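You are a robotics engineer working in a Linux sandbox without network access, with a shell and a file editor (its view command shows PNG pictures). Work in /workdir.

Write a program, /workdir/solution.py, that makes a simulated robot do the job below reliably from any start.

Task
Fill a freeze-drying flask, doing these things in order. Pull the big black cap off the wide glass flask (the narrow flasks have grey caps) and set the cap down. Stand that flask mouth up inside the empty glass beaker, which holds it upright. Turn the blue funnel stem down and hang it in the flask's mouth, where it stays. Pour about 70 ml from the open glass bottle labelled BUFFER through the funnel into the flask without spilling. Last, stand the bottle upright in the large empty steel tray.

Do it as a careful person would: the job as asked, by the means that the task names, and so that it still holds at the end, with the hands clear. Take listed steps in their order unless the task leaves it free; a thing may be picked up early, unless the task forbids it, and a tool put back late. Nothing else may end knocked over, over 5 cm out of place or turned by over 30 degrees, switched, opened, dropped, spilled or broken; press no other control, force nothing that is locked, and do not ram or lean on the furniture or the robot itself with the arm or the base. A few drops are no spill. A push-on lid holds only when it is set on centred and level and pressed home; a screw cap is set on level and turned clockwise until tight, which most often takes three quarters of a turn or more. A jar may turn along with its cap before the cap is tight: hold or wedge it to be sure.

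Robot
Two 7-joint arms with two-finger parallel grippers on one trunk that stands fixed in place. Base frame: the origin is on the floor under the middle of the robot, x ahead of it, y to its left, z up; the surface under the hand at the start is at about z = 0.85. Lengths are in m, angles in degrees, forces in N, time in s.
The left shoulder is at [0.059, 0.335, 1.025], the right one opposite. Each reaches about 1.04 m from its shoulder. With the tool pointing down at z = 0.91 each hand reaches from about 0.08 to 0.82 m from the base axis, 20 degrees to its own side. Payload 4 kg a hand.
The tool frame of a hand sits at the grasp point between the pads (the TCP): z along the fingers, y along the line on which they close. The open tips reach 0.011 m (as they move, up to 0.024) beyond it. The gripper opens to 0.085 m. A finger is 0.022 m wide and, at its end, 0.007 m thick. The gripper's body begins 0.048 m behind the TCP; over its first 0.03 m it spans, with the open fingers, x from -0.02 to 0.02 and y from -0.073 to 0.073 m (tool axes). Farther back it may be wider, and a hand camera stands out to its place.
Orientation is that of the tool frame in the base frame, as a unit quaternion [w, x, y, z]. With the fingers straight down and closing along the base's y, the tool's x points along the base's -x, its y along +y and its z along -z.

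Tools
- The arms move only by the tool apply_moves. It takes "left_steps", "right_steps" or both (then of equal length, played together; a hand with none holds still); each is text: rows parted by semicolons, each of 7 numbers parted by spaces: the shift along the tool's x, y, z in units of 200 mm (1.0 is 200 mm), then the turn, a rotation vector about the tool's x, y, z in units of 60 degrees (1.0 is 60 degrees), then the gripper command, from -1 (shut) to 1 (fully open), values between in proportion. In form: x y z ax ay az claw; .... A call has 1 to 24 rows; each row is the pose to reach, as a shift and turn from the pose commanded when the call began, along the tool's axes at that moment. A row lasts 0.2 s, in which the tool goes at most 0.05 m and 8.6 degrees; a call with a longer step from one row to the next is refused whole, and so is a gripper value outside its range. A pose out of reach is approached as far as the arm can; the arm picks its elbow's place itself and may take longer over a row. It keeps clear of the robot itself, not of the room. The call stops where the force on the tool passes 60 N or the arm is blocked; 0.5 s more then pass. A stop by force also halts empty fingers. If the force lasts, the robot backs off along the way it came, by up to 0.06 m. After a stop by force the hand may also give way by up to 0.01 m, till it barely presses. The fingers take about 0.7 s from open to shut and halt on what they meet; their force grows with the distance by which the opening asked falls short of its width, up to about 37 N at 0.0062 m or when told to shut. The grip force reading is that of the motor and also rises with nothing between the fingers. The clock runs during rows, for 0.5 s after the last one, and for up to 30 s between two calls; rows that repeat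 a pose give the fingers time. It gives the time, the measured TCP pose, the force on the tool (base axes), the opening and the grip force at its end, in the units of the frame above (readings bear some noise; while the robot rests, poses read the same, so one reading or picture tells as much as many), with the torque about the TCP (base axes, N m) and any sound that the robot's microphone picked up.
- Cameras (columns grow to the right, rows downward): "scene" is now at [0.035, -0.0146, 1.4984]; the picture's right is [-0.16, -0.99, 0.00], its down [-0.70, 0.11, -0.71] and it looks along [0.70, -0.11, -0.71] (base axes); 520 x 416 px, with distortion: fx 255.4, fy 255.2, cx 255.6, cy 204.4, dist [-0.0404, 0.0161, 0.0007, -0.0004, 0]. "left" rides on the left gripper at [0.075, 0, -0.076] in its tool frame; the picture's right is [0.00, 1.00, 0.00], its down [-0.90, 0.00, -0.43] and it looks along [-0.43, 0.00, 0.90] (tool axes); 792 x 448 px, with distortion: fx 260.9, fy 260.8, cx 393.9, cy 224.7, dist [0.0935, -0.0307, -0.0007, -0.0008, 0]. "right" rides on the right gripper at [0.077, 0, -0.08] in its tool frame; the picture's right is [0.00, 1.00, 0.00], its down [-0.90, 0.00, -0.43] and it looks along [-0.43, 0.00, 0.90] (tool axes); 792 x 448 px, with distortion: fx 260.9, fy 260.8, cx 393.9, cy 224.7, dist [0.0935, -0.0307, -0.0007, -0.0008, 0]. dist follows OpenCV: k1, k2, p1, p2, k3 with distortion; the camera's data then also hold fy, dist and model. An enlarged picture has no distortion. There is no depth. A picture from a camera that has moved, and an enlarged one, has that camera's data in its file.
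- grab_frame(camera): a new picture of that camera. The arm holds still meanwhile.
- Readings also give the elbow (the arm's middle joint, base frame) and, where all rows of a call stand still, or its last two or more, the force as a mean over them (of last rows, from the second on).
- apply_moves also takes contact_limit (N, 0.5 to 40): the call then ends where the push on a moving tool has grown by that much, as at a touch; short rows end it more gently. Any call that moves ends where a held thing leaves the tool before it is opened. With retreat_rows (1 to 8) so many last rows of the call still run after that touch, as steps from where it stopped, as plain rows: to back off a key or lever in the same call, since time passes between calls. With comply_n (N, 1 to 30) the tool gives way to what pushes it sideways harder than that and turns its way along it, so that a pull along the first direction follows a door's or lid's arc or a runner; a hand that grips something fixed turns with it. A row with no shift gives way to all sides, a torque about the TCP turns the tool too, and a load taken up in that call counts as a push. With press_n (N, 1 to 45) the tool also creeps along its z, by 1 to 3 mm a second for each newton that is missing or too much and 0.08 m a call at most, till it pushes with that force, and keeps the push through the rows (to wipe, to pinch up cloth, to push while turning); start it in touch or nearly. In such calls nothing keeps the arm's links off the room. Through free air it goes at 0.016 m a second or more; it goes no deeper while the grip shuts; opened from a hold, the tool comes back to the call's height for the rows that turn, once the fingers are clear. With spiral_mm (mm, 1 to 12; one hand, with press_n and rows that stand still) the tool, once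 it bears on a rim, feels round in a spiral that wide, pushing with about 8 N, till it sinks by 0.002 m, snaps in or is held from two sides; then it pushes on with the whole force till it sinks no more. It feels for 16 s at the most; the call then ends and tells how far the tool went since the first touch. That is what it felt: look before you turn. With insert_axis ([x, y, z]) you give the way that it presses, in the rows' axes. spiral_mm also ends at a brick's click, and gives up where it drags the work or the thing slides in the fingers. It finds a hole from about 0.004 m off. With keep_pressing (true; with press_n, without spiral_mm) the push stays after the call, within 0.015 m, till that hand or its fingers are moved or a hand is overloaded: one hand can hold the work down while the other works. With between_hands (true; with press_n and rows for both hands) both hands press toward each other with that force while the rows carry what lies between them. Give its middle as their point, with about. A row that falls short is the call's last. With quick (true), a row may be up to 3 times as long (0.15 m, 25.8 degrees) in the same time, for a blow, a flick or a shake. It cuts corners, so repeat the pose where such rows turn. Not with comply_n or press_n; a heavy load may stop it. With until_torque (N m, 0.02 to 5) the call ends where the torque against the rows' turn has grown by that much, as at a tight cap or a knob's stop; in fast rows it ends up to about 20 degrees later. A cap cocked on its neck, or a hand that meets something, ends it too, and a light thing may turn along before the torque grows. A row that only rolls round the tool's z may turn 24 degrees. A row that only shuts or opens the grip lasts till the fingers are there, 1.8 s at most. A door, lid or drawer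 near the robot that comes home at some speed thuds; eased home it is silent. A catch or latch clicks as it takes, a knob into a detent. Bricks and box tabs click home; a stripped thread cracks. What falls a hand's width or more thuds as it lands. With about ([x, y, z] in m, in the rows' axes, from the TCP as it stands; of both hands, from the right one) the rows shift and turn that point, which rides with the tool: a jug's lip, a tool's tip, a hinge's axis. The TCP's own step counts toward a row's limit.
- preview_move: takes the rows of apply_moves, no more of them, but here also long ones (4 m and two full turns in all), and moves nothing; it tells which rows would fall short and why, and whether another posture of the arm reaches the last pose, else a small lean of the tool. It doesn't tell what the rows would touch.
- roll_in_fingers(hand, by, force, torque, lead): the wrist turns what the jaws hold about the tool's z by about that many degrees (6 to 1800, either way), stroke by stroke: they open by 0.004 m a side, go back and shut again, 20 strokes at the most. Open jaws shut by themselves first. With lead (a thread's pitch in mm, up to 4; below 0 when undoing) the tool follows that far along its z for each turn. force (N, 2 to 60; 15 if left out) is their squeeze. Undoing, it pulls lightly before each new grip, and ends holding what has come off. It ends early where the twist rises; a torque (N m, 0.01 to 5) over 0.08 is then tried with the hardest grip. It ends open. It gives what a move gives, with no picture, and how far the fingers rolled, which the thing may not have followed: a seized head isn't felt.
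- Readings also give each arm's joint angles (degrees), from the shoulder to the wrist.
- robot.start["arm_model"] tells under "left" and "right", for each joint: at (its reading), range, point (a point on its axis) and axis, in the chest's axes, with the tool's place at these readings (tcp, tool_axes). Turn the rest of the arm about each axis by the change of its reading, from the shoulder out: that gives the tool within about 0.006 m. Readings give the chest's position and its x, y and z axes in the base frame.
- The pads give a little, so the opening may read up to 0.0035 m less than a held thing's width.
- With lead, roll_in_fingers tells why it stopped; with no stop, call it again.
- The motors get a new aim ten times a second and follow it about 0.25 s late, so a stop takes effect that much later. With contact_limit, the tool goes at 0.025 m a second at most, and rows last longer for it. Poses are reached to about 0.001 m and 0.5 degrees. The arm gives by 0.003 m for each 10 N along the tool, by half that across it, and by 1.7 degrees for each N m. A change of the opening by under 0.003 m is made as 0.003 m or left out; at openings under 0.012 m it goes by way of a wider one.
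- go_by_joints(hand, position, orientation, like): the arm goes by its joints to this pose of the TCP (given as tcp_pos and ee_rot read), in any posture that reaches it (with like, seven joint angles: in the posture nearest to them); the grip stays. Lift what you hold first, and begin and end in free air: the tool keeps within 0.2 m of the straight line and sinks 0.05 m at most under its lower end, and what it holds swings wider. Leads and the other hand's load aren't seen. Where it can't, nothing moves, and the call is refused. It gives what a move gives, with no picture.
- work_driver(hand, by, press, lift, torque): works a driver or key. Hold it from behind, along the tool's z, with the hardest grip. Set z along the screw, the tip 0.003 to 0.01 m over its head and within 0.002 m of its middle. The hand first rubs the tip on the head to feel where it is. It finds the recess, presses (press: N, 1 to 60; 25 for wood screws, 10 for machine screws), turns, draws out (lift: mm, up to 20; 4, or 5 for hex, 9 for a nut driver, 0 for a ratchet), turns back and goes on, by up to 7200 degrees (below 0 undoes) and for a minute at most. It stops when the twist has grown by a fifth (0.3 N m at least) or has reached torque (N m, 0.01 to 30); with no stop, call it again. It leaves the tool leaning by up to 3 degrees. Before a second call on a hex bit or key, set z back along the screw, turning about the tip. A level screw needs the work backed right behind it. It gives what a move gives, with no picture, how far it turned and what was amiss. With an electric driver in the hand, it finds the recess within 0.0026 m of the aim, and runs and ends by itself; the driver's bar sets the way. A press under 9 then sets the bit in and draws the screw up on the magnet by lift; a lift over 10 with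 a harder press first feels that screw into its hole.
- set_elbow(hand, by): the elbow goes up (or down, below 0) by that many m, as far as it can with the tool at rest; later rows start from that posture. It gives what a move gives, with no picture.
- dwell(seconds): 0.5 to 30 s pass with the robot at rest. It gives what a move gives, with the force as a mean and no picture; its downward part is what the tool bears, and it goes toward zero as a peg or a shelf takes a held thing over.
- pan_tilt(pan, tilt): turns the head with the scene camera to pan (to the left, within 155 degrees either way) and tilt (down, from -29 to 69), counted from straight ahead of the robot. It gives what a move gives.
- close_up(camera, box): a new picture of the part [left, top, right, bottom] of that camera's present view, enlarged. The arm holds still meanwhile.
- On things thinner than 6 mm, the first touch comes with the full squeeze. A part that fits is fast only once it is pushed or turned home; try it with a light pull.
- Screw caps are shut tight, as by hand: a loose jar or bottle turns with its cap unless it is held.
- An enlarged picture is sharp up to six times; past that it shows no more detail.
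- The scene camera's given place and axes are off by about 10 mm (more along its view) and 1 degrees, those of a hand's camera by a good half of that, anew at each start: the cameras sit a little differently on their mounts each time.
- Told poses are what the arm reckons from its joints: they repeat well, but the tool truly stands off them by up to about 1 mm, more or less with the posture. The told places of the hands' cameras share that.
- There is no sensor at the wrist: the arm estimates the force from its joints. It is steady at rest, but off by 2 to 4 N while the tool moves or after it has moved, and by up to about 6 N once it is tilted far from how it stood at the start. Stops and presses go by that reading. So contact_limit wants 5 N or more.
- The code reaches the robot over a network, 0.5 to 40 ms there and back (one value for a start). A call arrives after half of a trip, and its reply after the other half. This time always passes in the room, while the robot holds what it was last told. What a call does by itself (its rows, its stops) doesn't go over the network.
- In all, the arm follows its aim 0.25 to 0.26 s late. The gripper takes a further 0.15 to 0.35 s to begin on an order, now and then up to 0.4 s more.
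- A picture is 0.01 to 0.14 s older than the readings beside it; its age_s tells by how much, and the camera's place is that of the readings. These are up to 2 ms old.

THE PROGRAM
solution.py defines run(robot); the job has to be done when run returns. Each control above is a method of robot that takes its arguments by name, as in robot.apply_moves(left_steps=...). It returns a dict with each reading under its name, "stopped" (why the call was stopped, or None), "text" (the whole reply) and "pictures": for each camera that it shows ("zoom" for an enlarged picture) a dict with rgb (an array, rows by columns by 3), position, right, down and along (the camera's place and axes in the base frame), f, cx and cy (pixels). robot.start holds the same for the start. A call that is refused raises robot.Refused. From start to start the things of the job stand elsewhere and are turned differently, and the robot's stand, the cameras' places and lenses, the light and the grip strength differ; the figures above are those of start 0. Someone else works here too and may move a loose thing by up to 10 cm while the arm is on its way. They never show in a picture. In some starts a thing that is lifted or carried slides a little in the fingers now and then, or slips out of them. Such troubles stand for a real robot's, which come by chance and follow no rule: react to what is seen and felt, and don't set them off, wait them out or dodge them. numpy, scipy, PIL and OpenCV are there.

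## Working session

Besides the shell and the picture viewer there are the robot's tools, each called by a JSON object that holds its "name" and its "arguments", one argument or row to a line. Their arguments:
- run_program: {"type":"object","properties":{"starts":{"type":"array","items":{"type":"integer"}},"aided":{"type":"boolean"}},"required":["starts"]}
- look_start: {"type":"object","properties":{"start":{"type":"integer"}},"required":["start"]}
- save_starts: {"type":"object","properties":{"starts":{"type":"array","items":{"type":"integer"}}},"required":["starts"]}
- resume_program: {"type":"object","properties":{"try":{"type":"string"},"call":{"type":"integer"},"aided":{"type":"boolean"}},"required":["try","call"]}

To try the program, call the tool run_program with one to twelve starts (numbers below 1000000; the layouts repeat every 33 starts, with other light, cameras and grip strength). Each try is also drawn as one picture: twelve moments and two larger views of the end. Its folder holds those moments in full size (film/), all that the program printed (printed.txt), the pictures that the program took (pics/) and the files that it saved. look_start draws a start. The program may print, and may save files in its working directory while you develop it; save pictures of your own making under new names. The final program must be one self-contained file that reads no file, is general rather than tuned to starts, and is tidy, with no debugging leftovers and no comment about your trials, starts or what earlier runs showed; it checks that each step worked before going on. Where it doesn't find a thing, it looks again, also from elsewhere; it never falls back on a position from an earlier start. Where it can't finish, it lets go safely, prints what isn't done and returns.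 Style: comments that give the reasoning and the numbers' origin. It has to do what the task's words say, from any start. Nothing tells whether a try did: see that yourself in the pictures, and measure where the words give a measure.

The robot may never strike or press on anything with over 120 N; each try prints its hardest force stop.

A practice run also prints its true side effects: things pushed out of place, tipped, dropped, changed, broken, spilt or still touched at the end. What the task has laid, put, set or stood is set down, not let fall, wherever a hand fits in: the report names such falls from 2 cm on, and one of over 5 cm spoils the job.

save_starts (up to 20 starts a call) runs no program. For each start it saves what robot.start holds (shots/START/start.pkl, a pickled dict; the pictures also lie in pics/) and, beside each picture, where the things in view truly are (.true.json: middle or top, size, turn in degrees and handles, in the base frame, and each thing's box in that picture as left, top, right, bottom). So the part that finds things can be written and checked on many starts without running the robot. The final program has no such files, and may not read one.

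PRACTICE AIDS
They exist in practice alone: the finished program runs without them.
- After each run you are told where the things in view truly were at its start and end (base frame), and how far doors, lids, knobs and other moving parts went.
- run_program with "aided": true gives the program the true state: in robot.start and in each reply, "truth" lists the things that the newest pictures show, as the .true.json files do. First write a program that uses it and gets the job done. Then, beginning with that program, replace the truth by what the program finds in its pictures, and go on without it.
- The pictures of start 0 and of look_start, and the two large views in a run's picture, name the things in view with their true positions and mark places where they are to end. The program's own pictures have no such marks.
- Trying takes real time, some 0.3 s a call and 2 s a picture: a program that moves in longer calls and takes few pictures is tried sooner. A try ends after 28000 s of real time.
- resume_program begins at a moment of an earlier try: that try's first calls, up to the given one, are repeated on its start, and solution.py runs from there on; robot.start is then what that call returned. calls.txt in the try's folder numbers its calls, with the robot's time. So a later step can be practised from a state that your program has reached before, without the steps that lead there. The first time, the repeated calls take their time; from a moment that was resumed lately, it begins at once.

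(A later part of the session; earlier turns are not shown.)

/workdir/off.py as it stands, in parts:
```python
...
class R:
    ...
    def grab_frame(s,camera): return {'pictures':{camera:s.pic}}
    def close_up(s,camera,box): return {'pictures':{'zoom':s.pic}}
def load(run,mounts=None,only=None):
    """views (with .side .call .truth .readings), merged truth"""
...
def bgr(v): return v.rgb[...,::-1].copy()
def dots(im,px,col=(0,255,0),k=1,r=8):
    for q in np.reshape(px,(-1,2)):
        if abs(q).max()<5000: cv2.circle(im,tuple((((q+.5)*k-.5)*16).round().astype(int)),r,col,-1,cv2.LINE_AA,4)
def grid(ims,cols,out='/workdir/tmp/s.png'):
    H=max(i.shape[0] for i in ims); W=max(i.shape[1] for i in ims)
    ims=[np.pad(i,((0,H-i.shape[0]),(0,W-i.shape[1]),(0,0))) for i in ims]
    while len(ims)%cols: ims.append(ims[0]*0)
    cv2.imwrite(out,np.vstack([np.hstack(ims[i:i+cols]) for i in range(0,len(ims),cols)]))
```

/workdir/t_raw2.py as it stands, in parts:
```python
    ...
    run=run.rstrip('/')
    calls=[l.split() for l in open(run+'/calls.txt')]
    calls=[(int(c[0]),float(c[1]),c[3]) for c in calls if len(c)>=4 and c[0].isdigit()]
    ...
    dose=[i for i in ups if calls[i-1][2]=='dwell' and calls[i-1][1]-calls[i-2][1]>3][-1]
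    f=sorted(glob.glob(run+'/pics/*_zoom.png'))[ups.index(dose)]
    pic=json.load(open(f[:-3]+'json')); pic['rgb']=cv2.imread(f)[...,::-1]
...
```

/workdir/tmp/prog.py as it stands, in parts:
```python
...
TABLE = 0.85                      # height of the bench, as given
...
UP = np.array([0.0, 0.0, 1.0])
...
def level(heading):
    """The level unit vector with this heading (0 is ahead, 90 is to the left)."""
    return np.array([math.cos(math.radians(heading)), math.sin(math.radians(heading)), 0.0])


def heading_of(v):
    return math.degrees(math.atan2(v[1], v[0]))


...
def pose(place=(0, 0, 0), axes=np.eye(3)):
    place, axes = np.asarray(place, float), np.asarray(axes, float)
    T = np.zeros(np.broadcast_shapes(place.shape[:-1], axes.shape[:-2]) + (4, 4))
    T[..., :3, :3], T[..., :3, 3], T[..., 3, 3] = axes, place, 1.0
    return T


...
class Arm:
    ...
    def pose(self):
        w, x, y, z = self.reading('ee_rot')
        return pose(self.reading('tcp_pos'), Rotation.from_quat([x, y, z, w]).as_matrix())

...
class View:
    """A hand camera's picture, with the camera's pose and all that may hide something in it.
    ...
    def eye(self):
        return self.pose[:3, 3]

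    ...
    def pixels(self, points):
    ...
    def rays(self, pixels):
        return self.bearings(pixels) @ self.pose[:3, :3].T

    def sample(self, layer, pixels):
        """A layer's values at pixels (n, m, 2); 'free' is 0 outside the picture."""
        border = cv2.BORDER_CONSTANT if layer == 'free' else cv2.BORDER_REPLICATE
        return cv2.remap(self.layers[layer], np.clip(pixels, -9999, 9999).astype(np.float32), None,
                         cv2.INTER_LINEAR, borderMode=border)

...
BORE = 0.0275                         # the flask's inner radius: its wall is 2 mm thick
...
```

View /workdir/tmp/s.png

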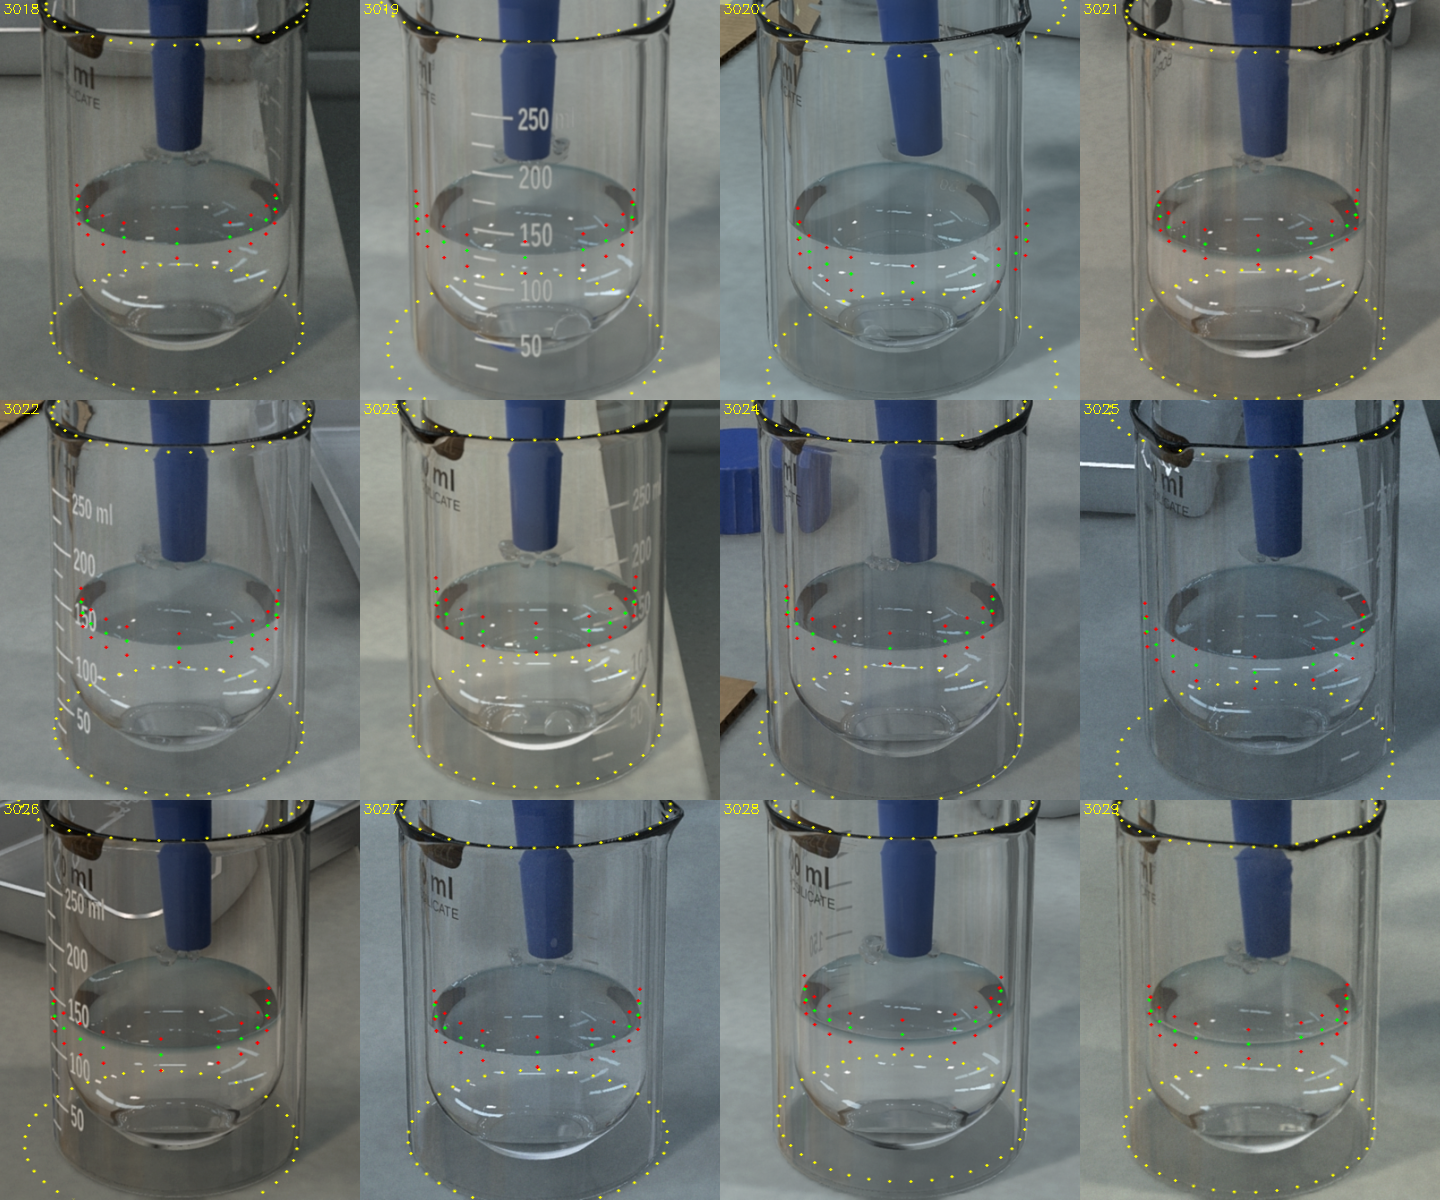

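```bash
cd /workdir; cat > t_raw3.py <<'E'
"""dose pictures of clean runs: beaker at its true end place, only the camera's aim is corrected; 60/70/80 ml ticks"""
import json
from off import *
TRUE={3030:(.475,.091),3031:(.378,-.037),3032:(.427,.056),3033:(.523,.146),3034:(.43,.075),3035:(.403,.056),3036:(.397,.073),3037:(.422,.028),3038:(.429,-.062),3039:(.474,-.058),3040:(.47,.289),3041:(.384,.002)}
ims=[]
for run in sys.argv[1:]:
    run=run.rstrip('/'); n=int(run[-4:])
    calls=[l.split() for l in open(run+'/calls.txt')]
    calls=[(int(c[0]),float(c[1]),c[3]) for c in calls if len(c)>=4 and c[0].isdigit()]
    ups=[i for i,c in enumerate(calls) if c[2]=='close_up']
    dose=[i for i in ups if calls[i-1][2]=='dwell' and calls[i-1][1]-calls[i-2][1]>3][-1]
    f=sorted(glob.glob(run+'/pics/*_zoom.png'))[ups.index(dose)]
    pic=json.load(open(f[:-3]+'json')); pic['rgb']=cv2.imread(f)[...,::-1]
    v=View(pic,np.eye(4),np.zeros(6),type('B',(),dict(middles=np.array([[0,0,-5.]]),radii=np.array([.01])))(),{})
    h,w=v.rgb.shape[:2]; ray=v.rays([[w/2,h/2]])[0]
    p=np.array([*TRUE[n],TABLE]) if n in TRUE else v.eye+ray*((TABLE+.045-v.eye[2])/ray[2])
    foot=np.array([p[0],p[1],TABLE]); face=heading_of(v.eye-foot)
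    g=cv2.GaussianBlur(v.layers['grey'],(0,0),1.5); v.layers['g']=g
    arc=np.array([level(face+a) for a in np.linspace(-60,60,60)])
    side=level(face+90); zs=np.linspace(.01,.085,40)[:,None]*UP
    def S(P): return v.sample('g',v.pixels(P[None]))[0]
    def score(F):
        r=F+UP*.095+.0347*arc
        rim_=np.median(np.minimum(S(r+UP*.002),S(r-UP*.002))-S(r))
        b=F+.0355*arc; ft=np.median(S(b-UP*.0006)-S(b+UP*.001))
        sd=sum(np.median(S(F+zs+s*.0366*side)-S(F+zs+s*.0352*side)) for s in(1,-1))
        return min(rim_,.4)+2*min(ft,.1)+min(sd,.3)
    best=max(((score(F),tuple(F)) for a in np.arange(-.008,.0081,.0005) for b in np.arange(-.012,.0121,.002) for c in np.arange(-.01,.0101,.0005) for F in [foot+a*side+b*level(face)+c*UP]))
    F=np.array(best[1]); fl=F+UP*0.004
    k=400/h; im=cv2.normalize(cv2.resize(bgr(v),None,fx=k,fy=k,interpolation=cv2.INTER_AREA),None,0,255,cv2.NORM_MINMAX)
    dots(im,v.pixels(F+UP*.095+.0347*arc[::6]),(0,255,255),k,r=14)
    dots(im,v.pixels(F+.0355*arc[::6]),(0,255,255),k,r=14)
    for ml,col in((60,(0,0,255)),(70,(0,255,0)),(80,(0,0,255))):
        hh=(ml/1.03+8.6)/(math.pi*BORE**2*1e6)+.0035-.0007
        dots(im,v.pixels(np.array([fl+UP*hh+BORE*level(face+a) for a in(-60,-45,-30,0,30,45,60)])),col,k,r=20)
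    if v.pose[2,1]>0: im=im[::-1,::-1].copy()
    w=im.shape[1]; im=im[:,w//2-160:w//2+160].copy()
    cv2.putText(im,run[-4:],(3,13),0,.45,(0,255,255),1); ims.append(im); print(run,F-foot,round(best[0],2))
grid(ims,6)
E
time python t_raw3.py runs/030_start30{19,20,23,25,26,28} runs/031_*
```

```text
runs/030_start3019 [ 0.0061 -0.0087 -0.0005] 0.59
runs/030_start3020 [-0.0006  0.0102  0.006 ] 0.4
runs/030_start3023 [ 0.    -0.012  0.001] 0.59
runs/030_start3025 [ 0.0001 -0.012  -0.0015] 0.48
runs/030_start3026 [ 0.003 -0.01   0.   ] 0.57
runs/030_start3028 [ 0.0029 -0.0055  0.004 ] 0.69
runs/031_start3030 [ 0.0008 -0.0122  0.0045] 0.65
runs/031_start3031 [ 0.0065 -0.004   0.002 ] 0.75
runs/031_start3032 [-0.0103 -0.0076 -0.0005] 0.6
runs/031_start3033 [ 0.0064 -0.0102 -0.006 ] 0.71
runs/031_start3034 [-0.0004 -0.0125  0.0015] 0.7
runs/031_start3035 [ 0.     -0.006   0.0005] 0.64
runs/031_start3036 [-0.008  0.012  0.005] 0.26
runs/031_start3037 [-0.005  0.     0.001] 0.63
runs/031_start3038 [-0.0069 -0.0121 -0.005 ] 0.78
runs/031_start3039 [-0.0093  0.0037  0.0015] 0.58
runs/031_start3040 [ 0.0028 -0.0057 -0.0095] 0.79
runs/031_start3041 [-0.001  0.002 -0.004] 0.81
real	3m16.697s
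user	3m15.864s
sys	0m0.259s
```

View /workdir/tmp/s.png

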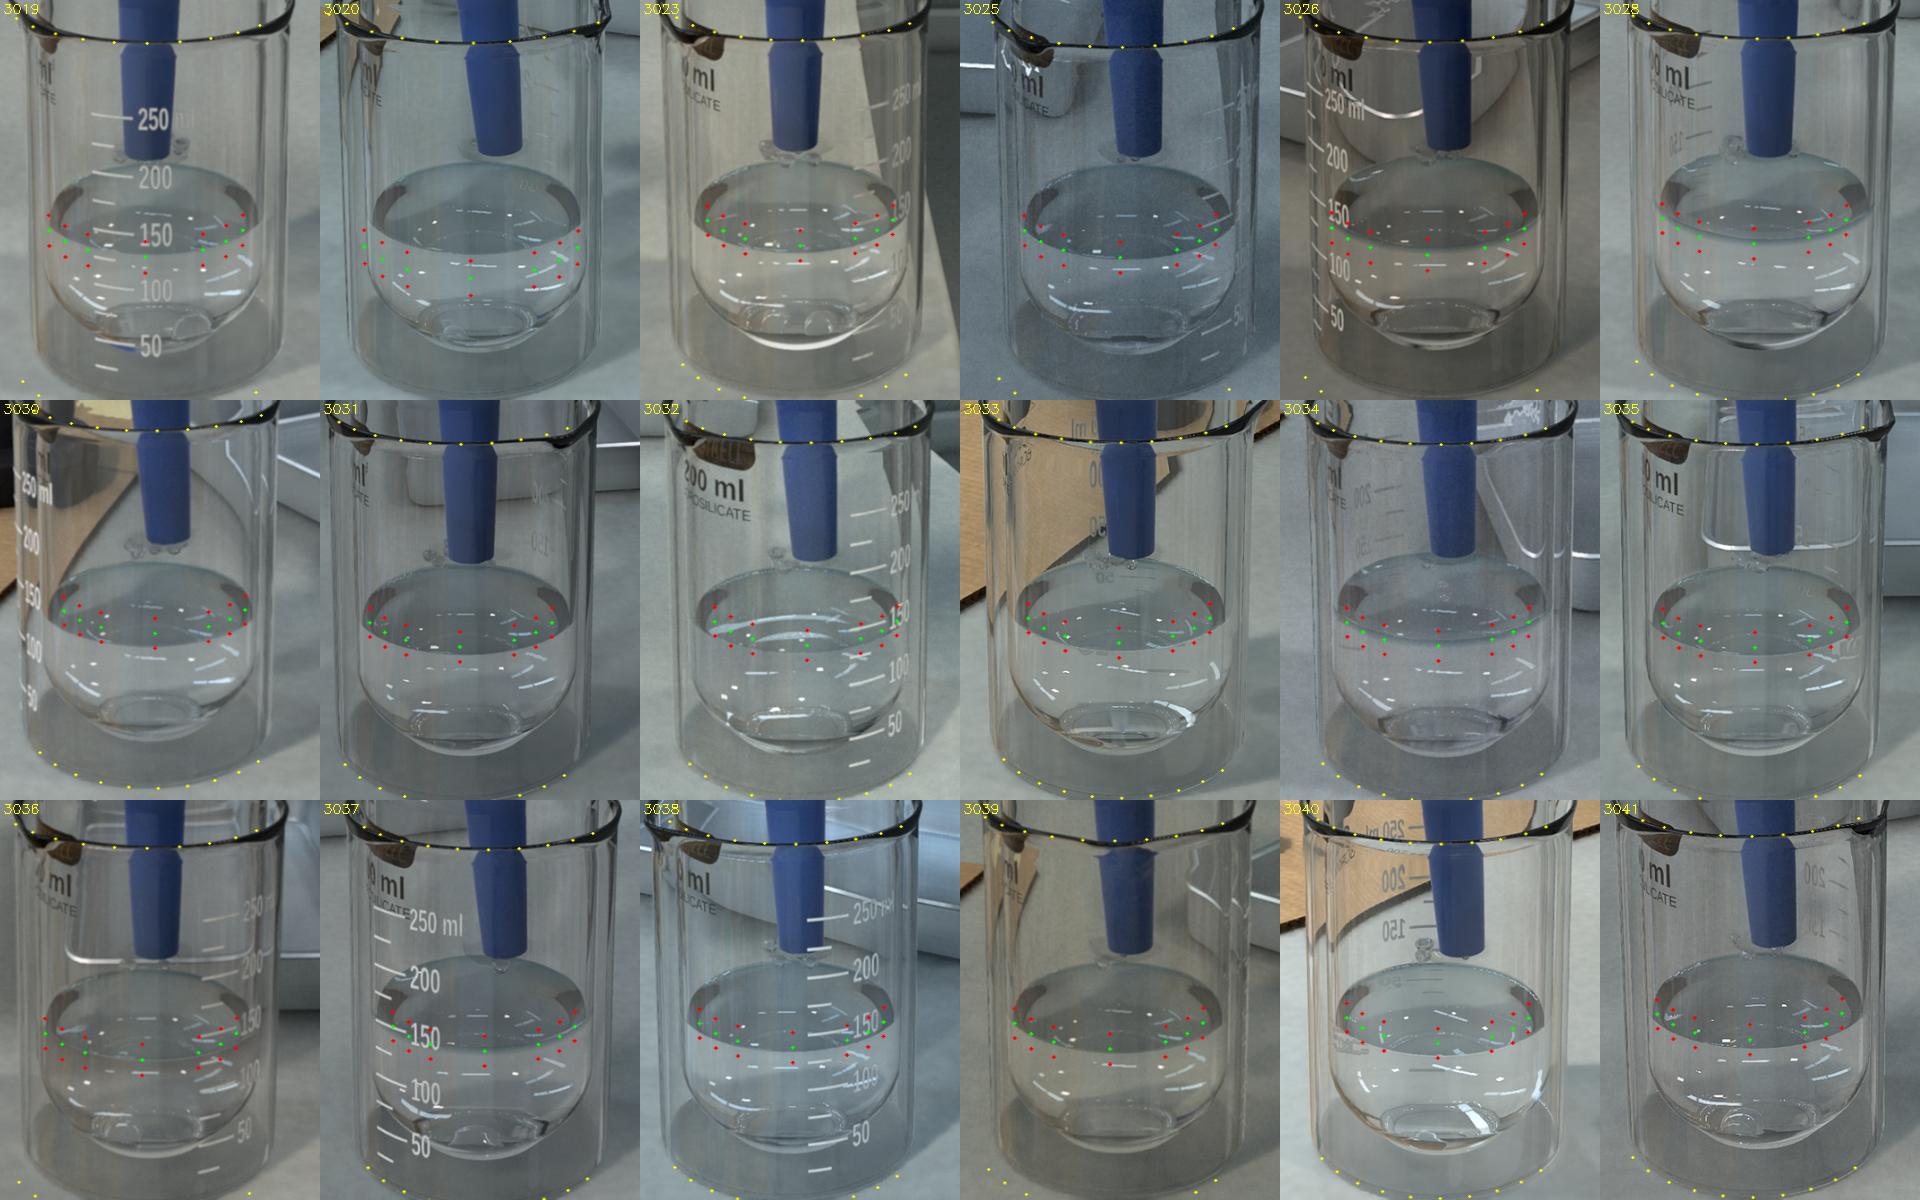

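View /workdir/runs/031_start3038/film.png

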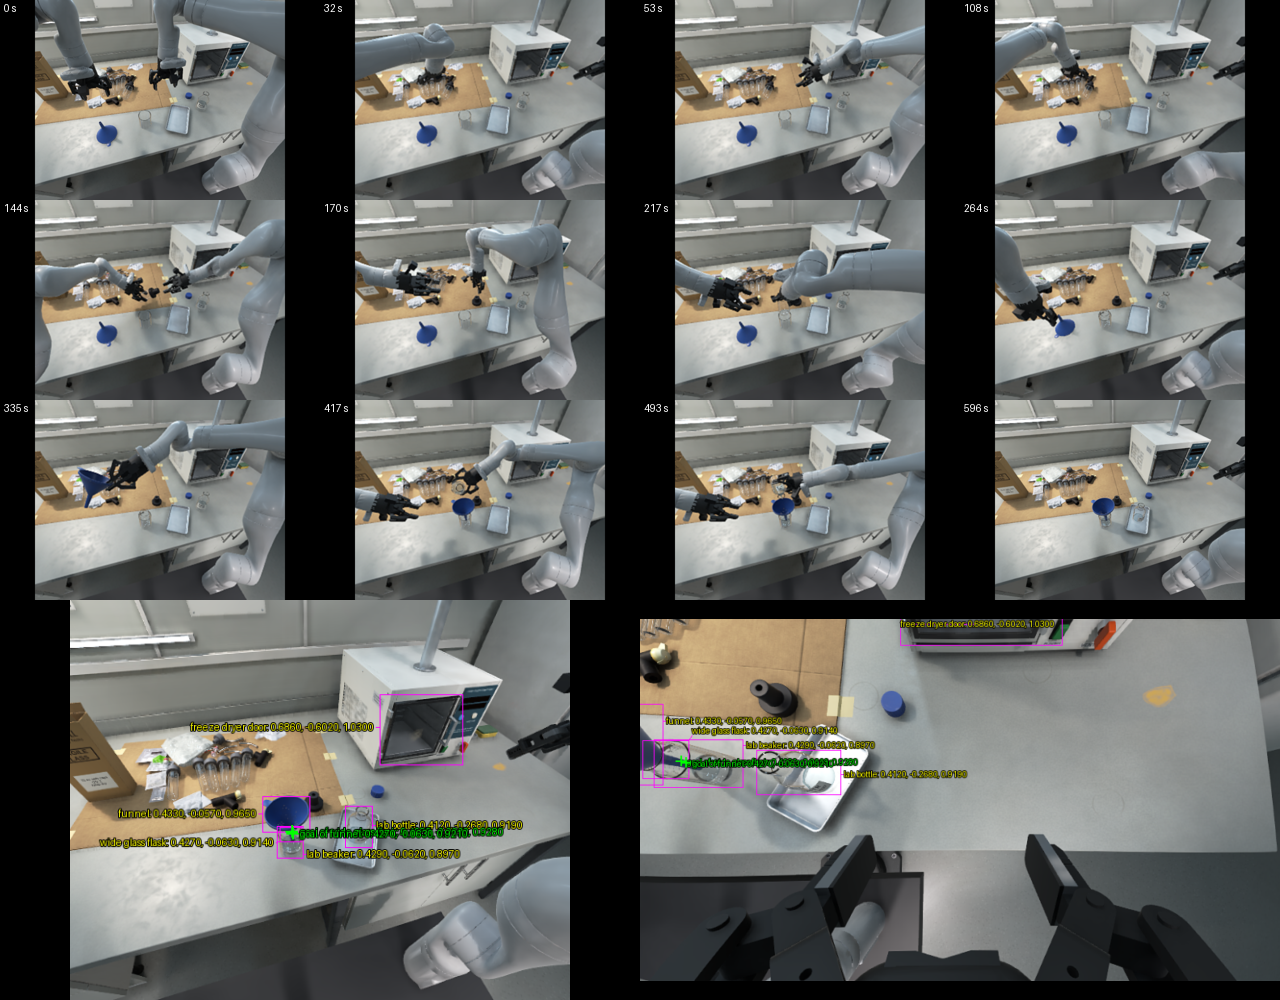

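```bash
cd /workdir; ls runs/031_start3038/film; python - <<'E'
import glob,cv2,numpy as np
from off import grid
ims=[]
for r in sorted(glob.glob('runs/03[01]_*')):
    fs=sorted(glob.glob(r+'/film/*'))
    f=[x for x in fs if 'end' not in x][-1]
    im=cv2.imread(f); h,w=im.shape[:2]
    im=im[int(h*.22):int(h*.72),int(w*.25):int(w*.85)]
    im=cv2.resize(im,(420,280),interpolation=cv2.INTER_CUBIC)
    cv2.putText(im,r[-4:],(3,13),0,.45,(0,255,255),1); ims.append(im)
print(f,h,w)
grid(ims,4)
E
grep -H Trouble runs/03[01]_*/printed.txt; cmp solution.py runs/031_start3041/solution.py && echo same; grep -nE "open\(|pickle|truth|imwrite|np\.load|start [0-9]" solution.py
```

```text
00_0s.png
01_32s.png
02_53s.png
03_108s.png
04_144s.png
05_170s.png
06_217s.png
07_264s.png
08_335s.png
09_417s.png
10_493s.png
11_596s.png
runs/031_start3041/film/11_543s.png 400 640
runs/030_start3018/printed.txt:Trouble: the funnel is not where it was.
runs/030_start3019/printed.txt:Trouble: the left hand got no good hold of the funnel.
runs/030_start3019/printed.txt:Trouble: the bottle is not where it was.
runs/030_start3022/printed.txt:Trouble: the bottle is not where it was.
runs/030_start3023/printed.txt:Trouble: the funnel is not where it was.
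runs/030_start3024/printed.txt:Trouble: the funnel slipped out of the right hand.
runs/030_start3024/printed.txt:Trouble: the right arm has no clear way to where it is needed.
runs/031_start3032/printed.txt:Trouble: the bottle is not where it was.
runs/031_start3038/printed.txt:Trouble: the funnel slipped out of the left hand.
same
```

View /workdir/tmp/s.png

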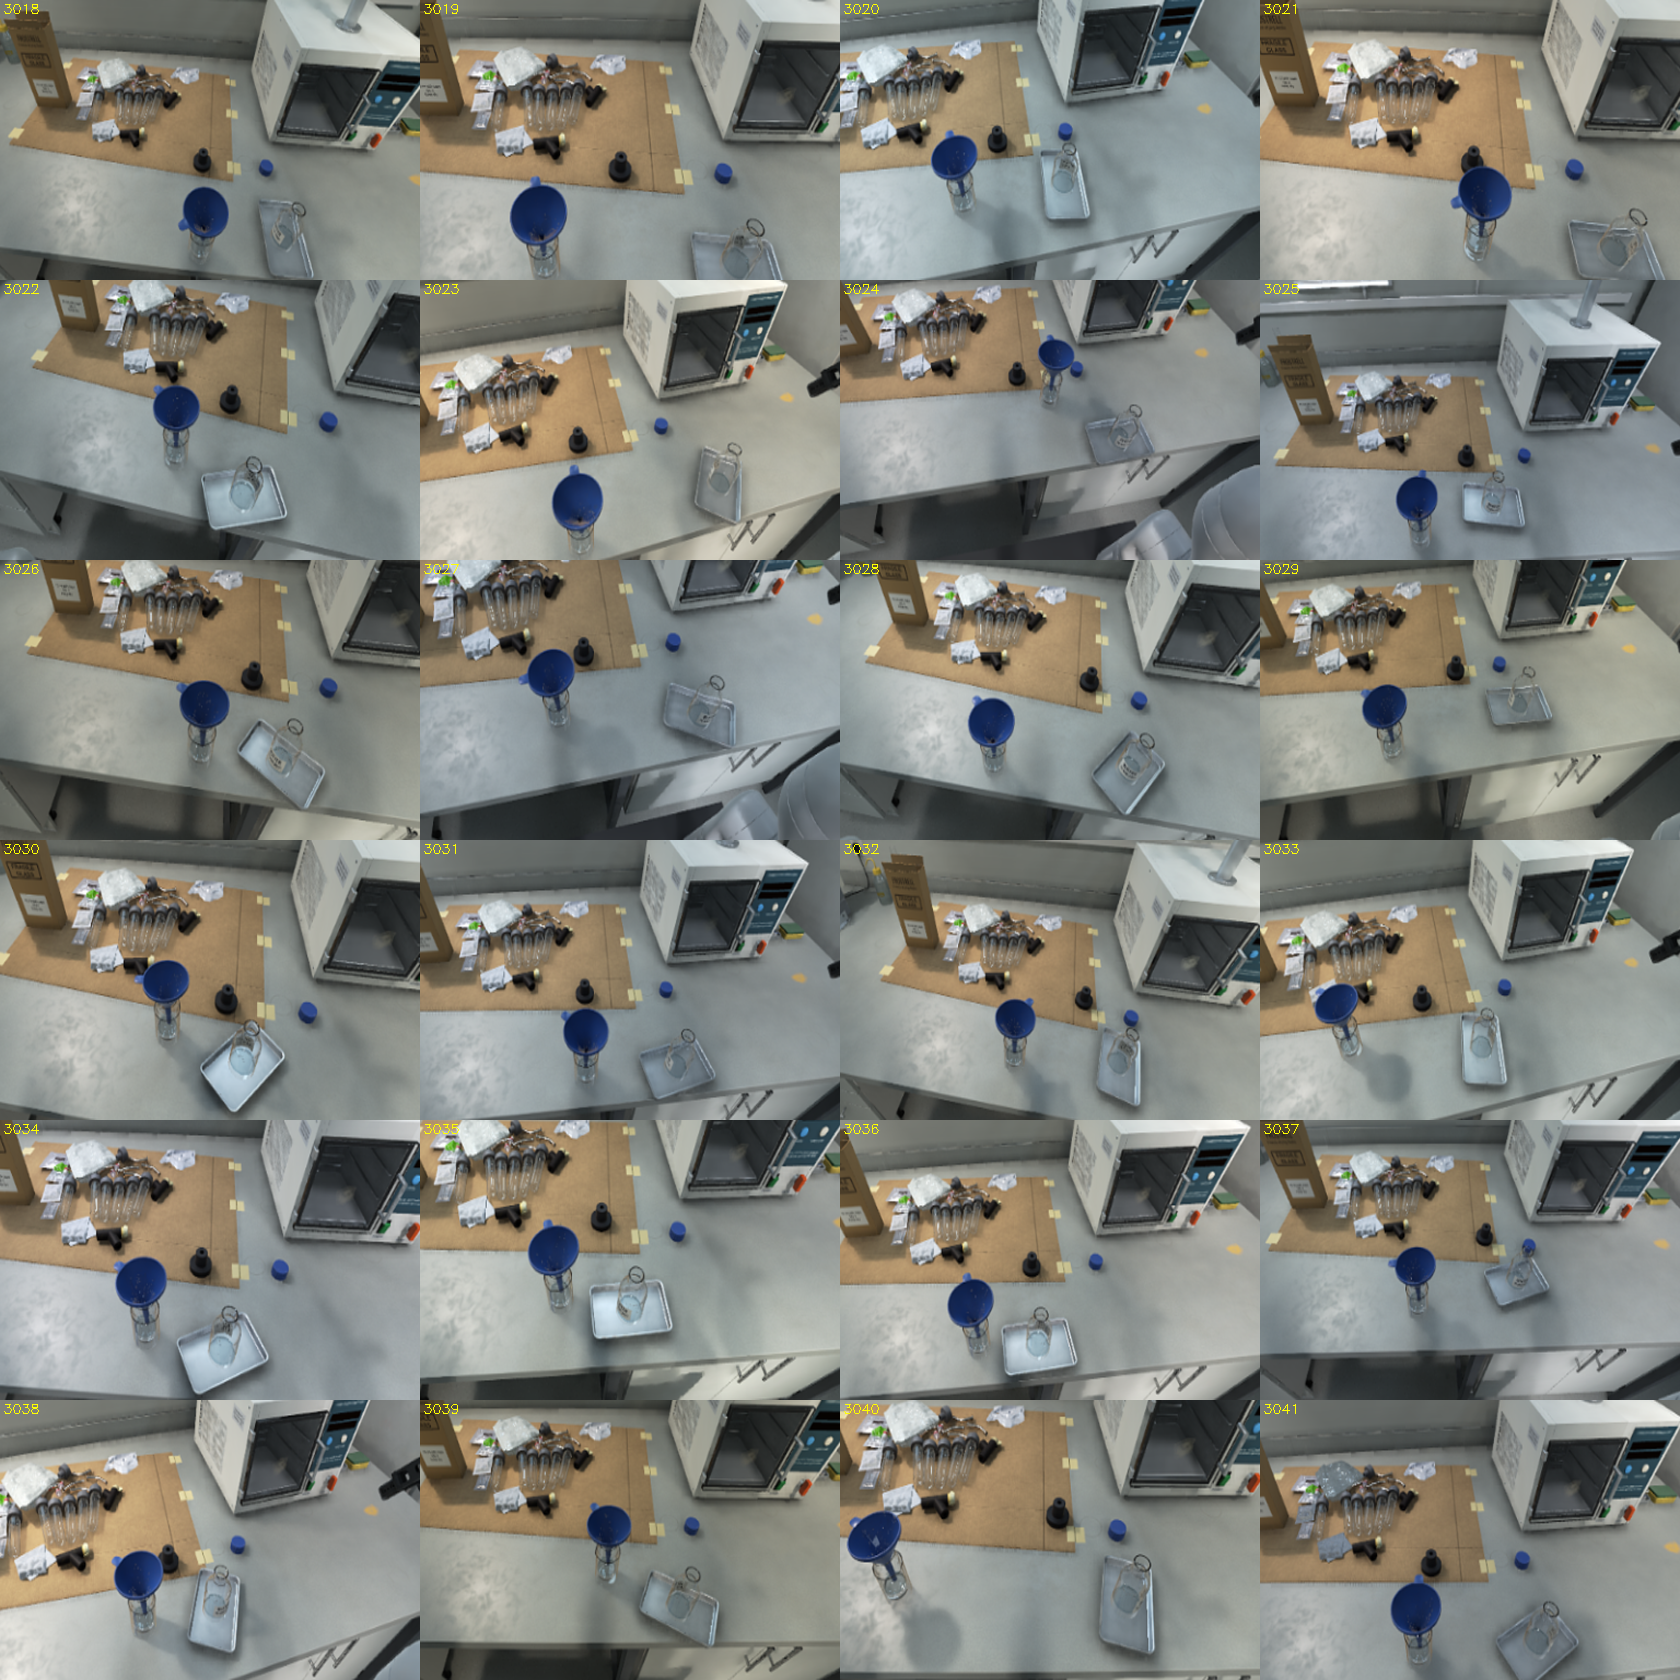

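View /workdir/runs/031_start3039/film.png

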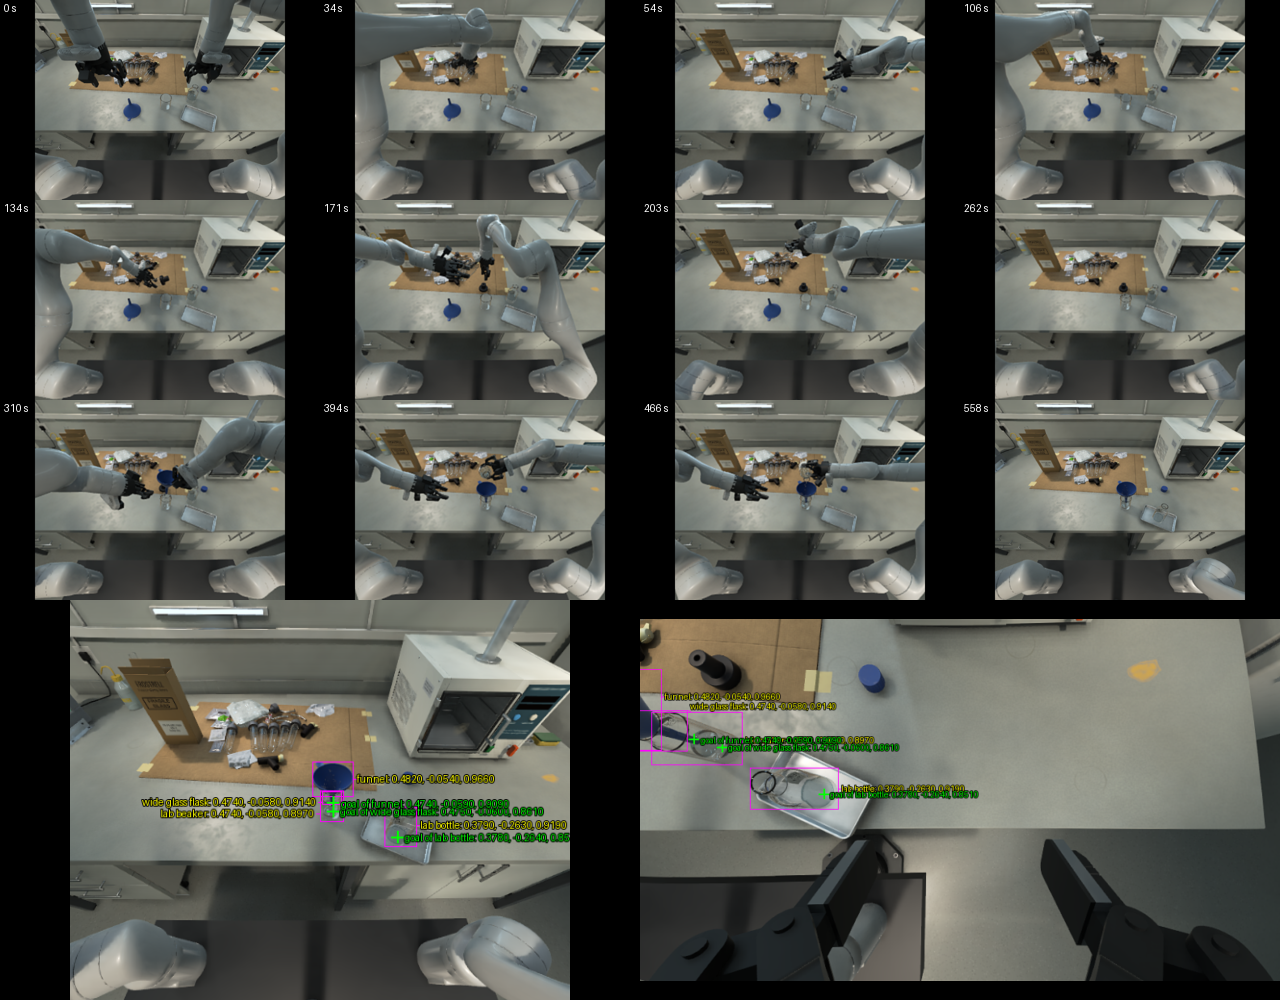

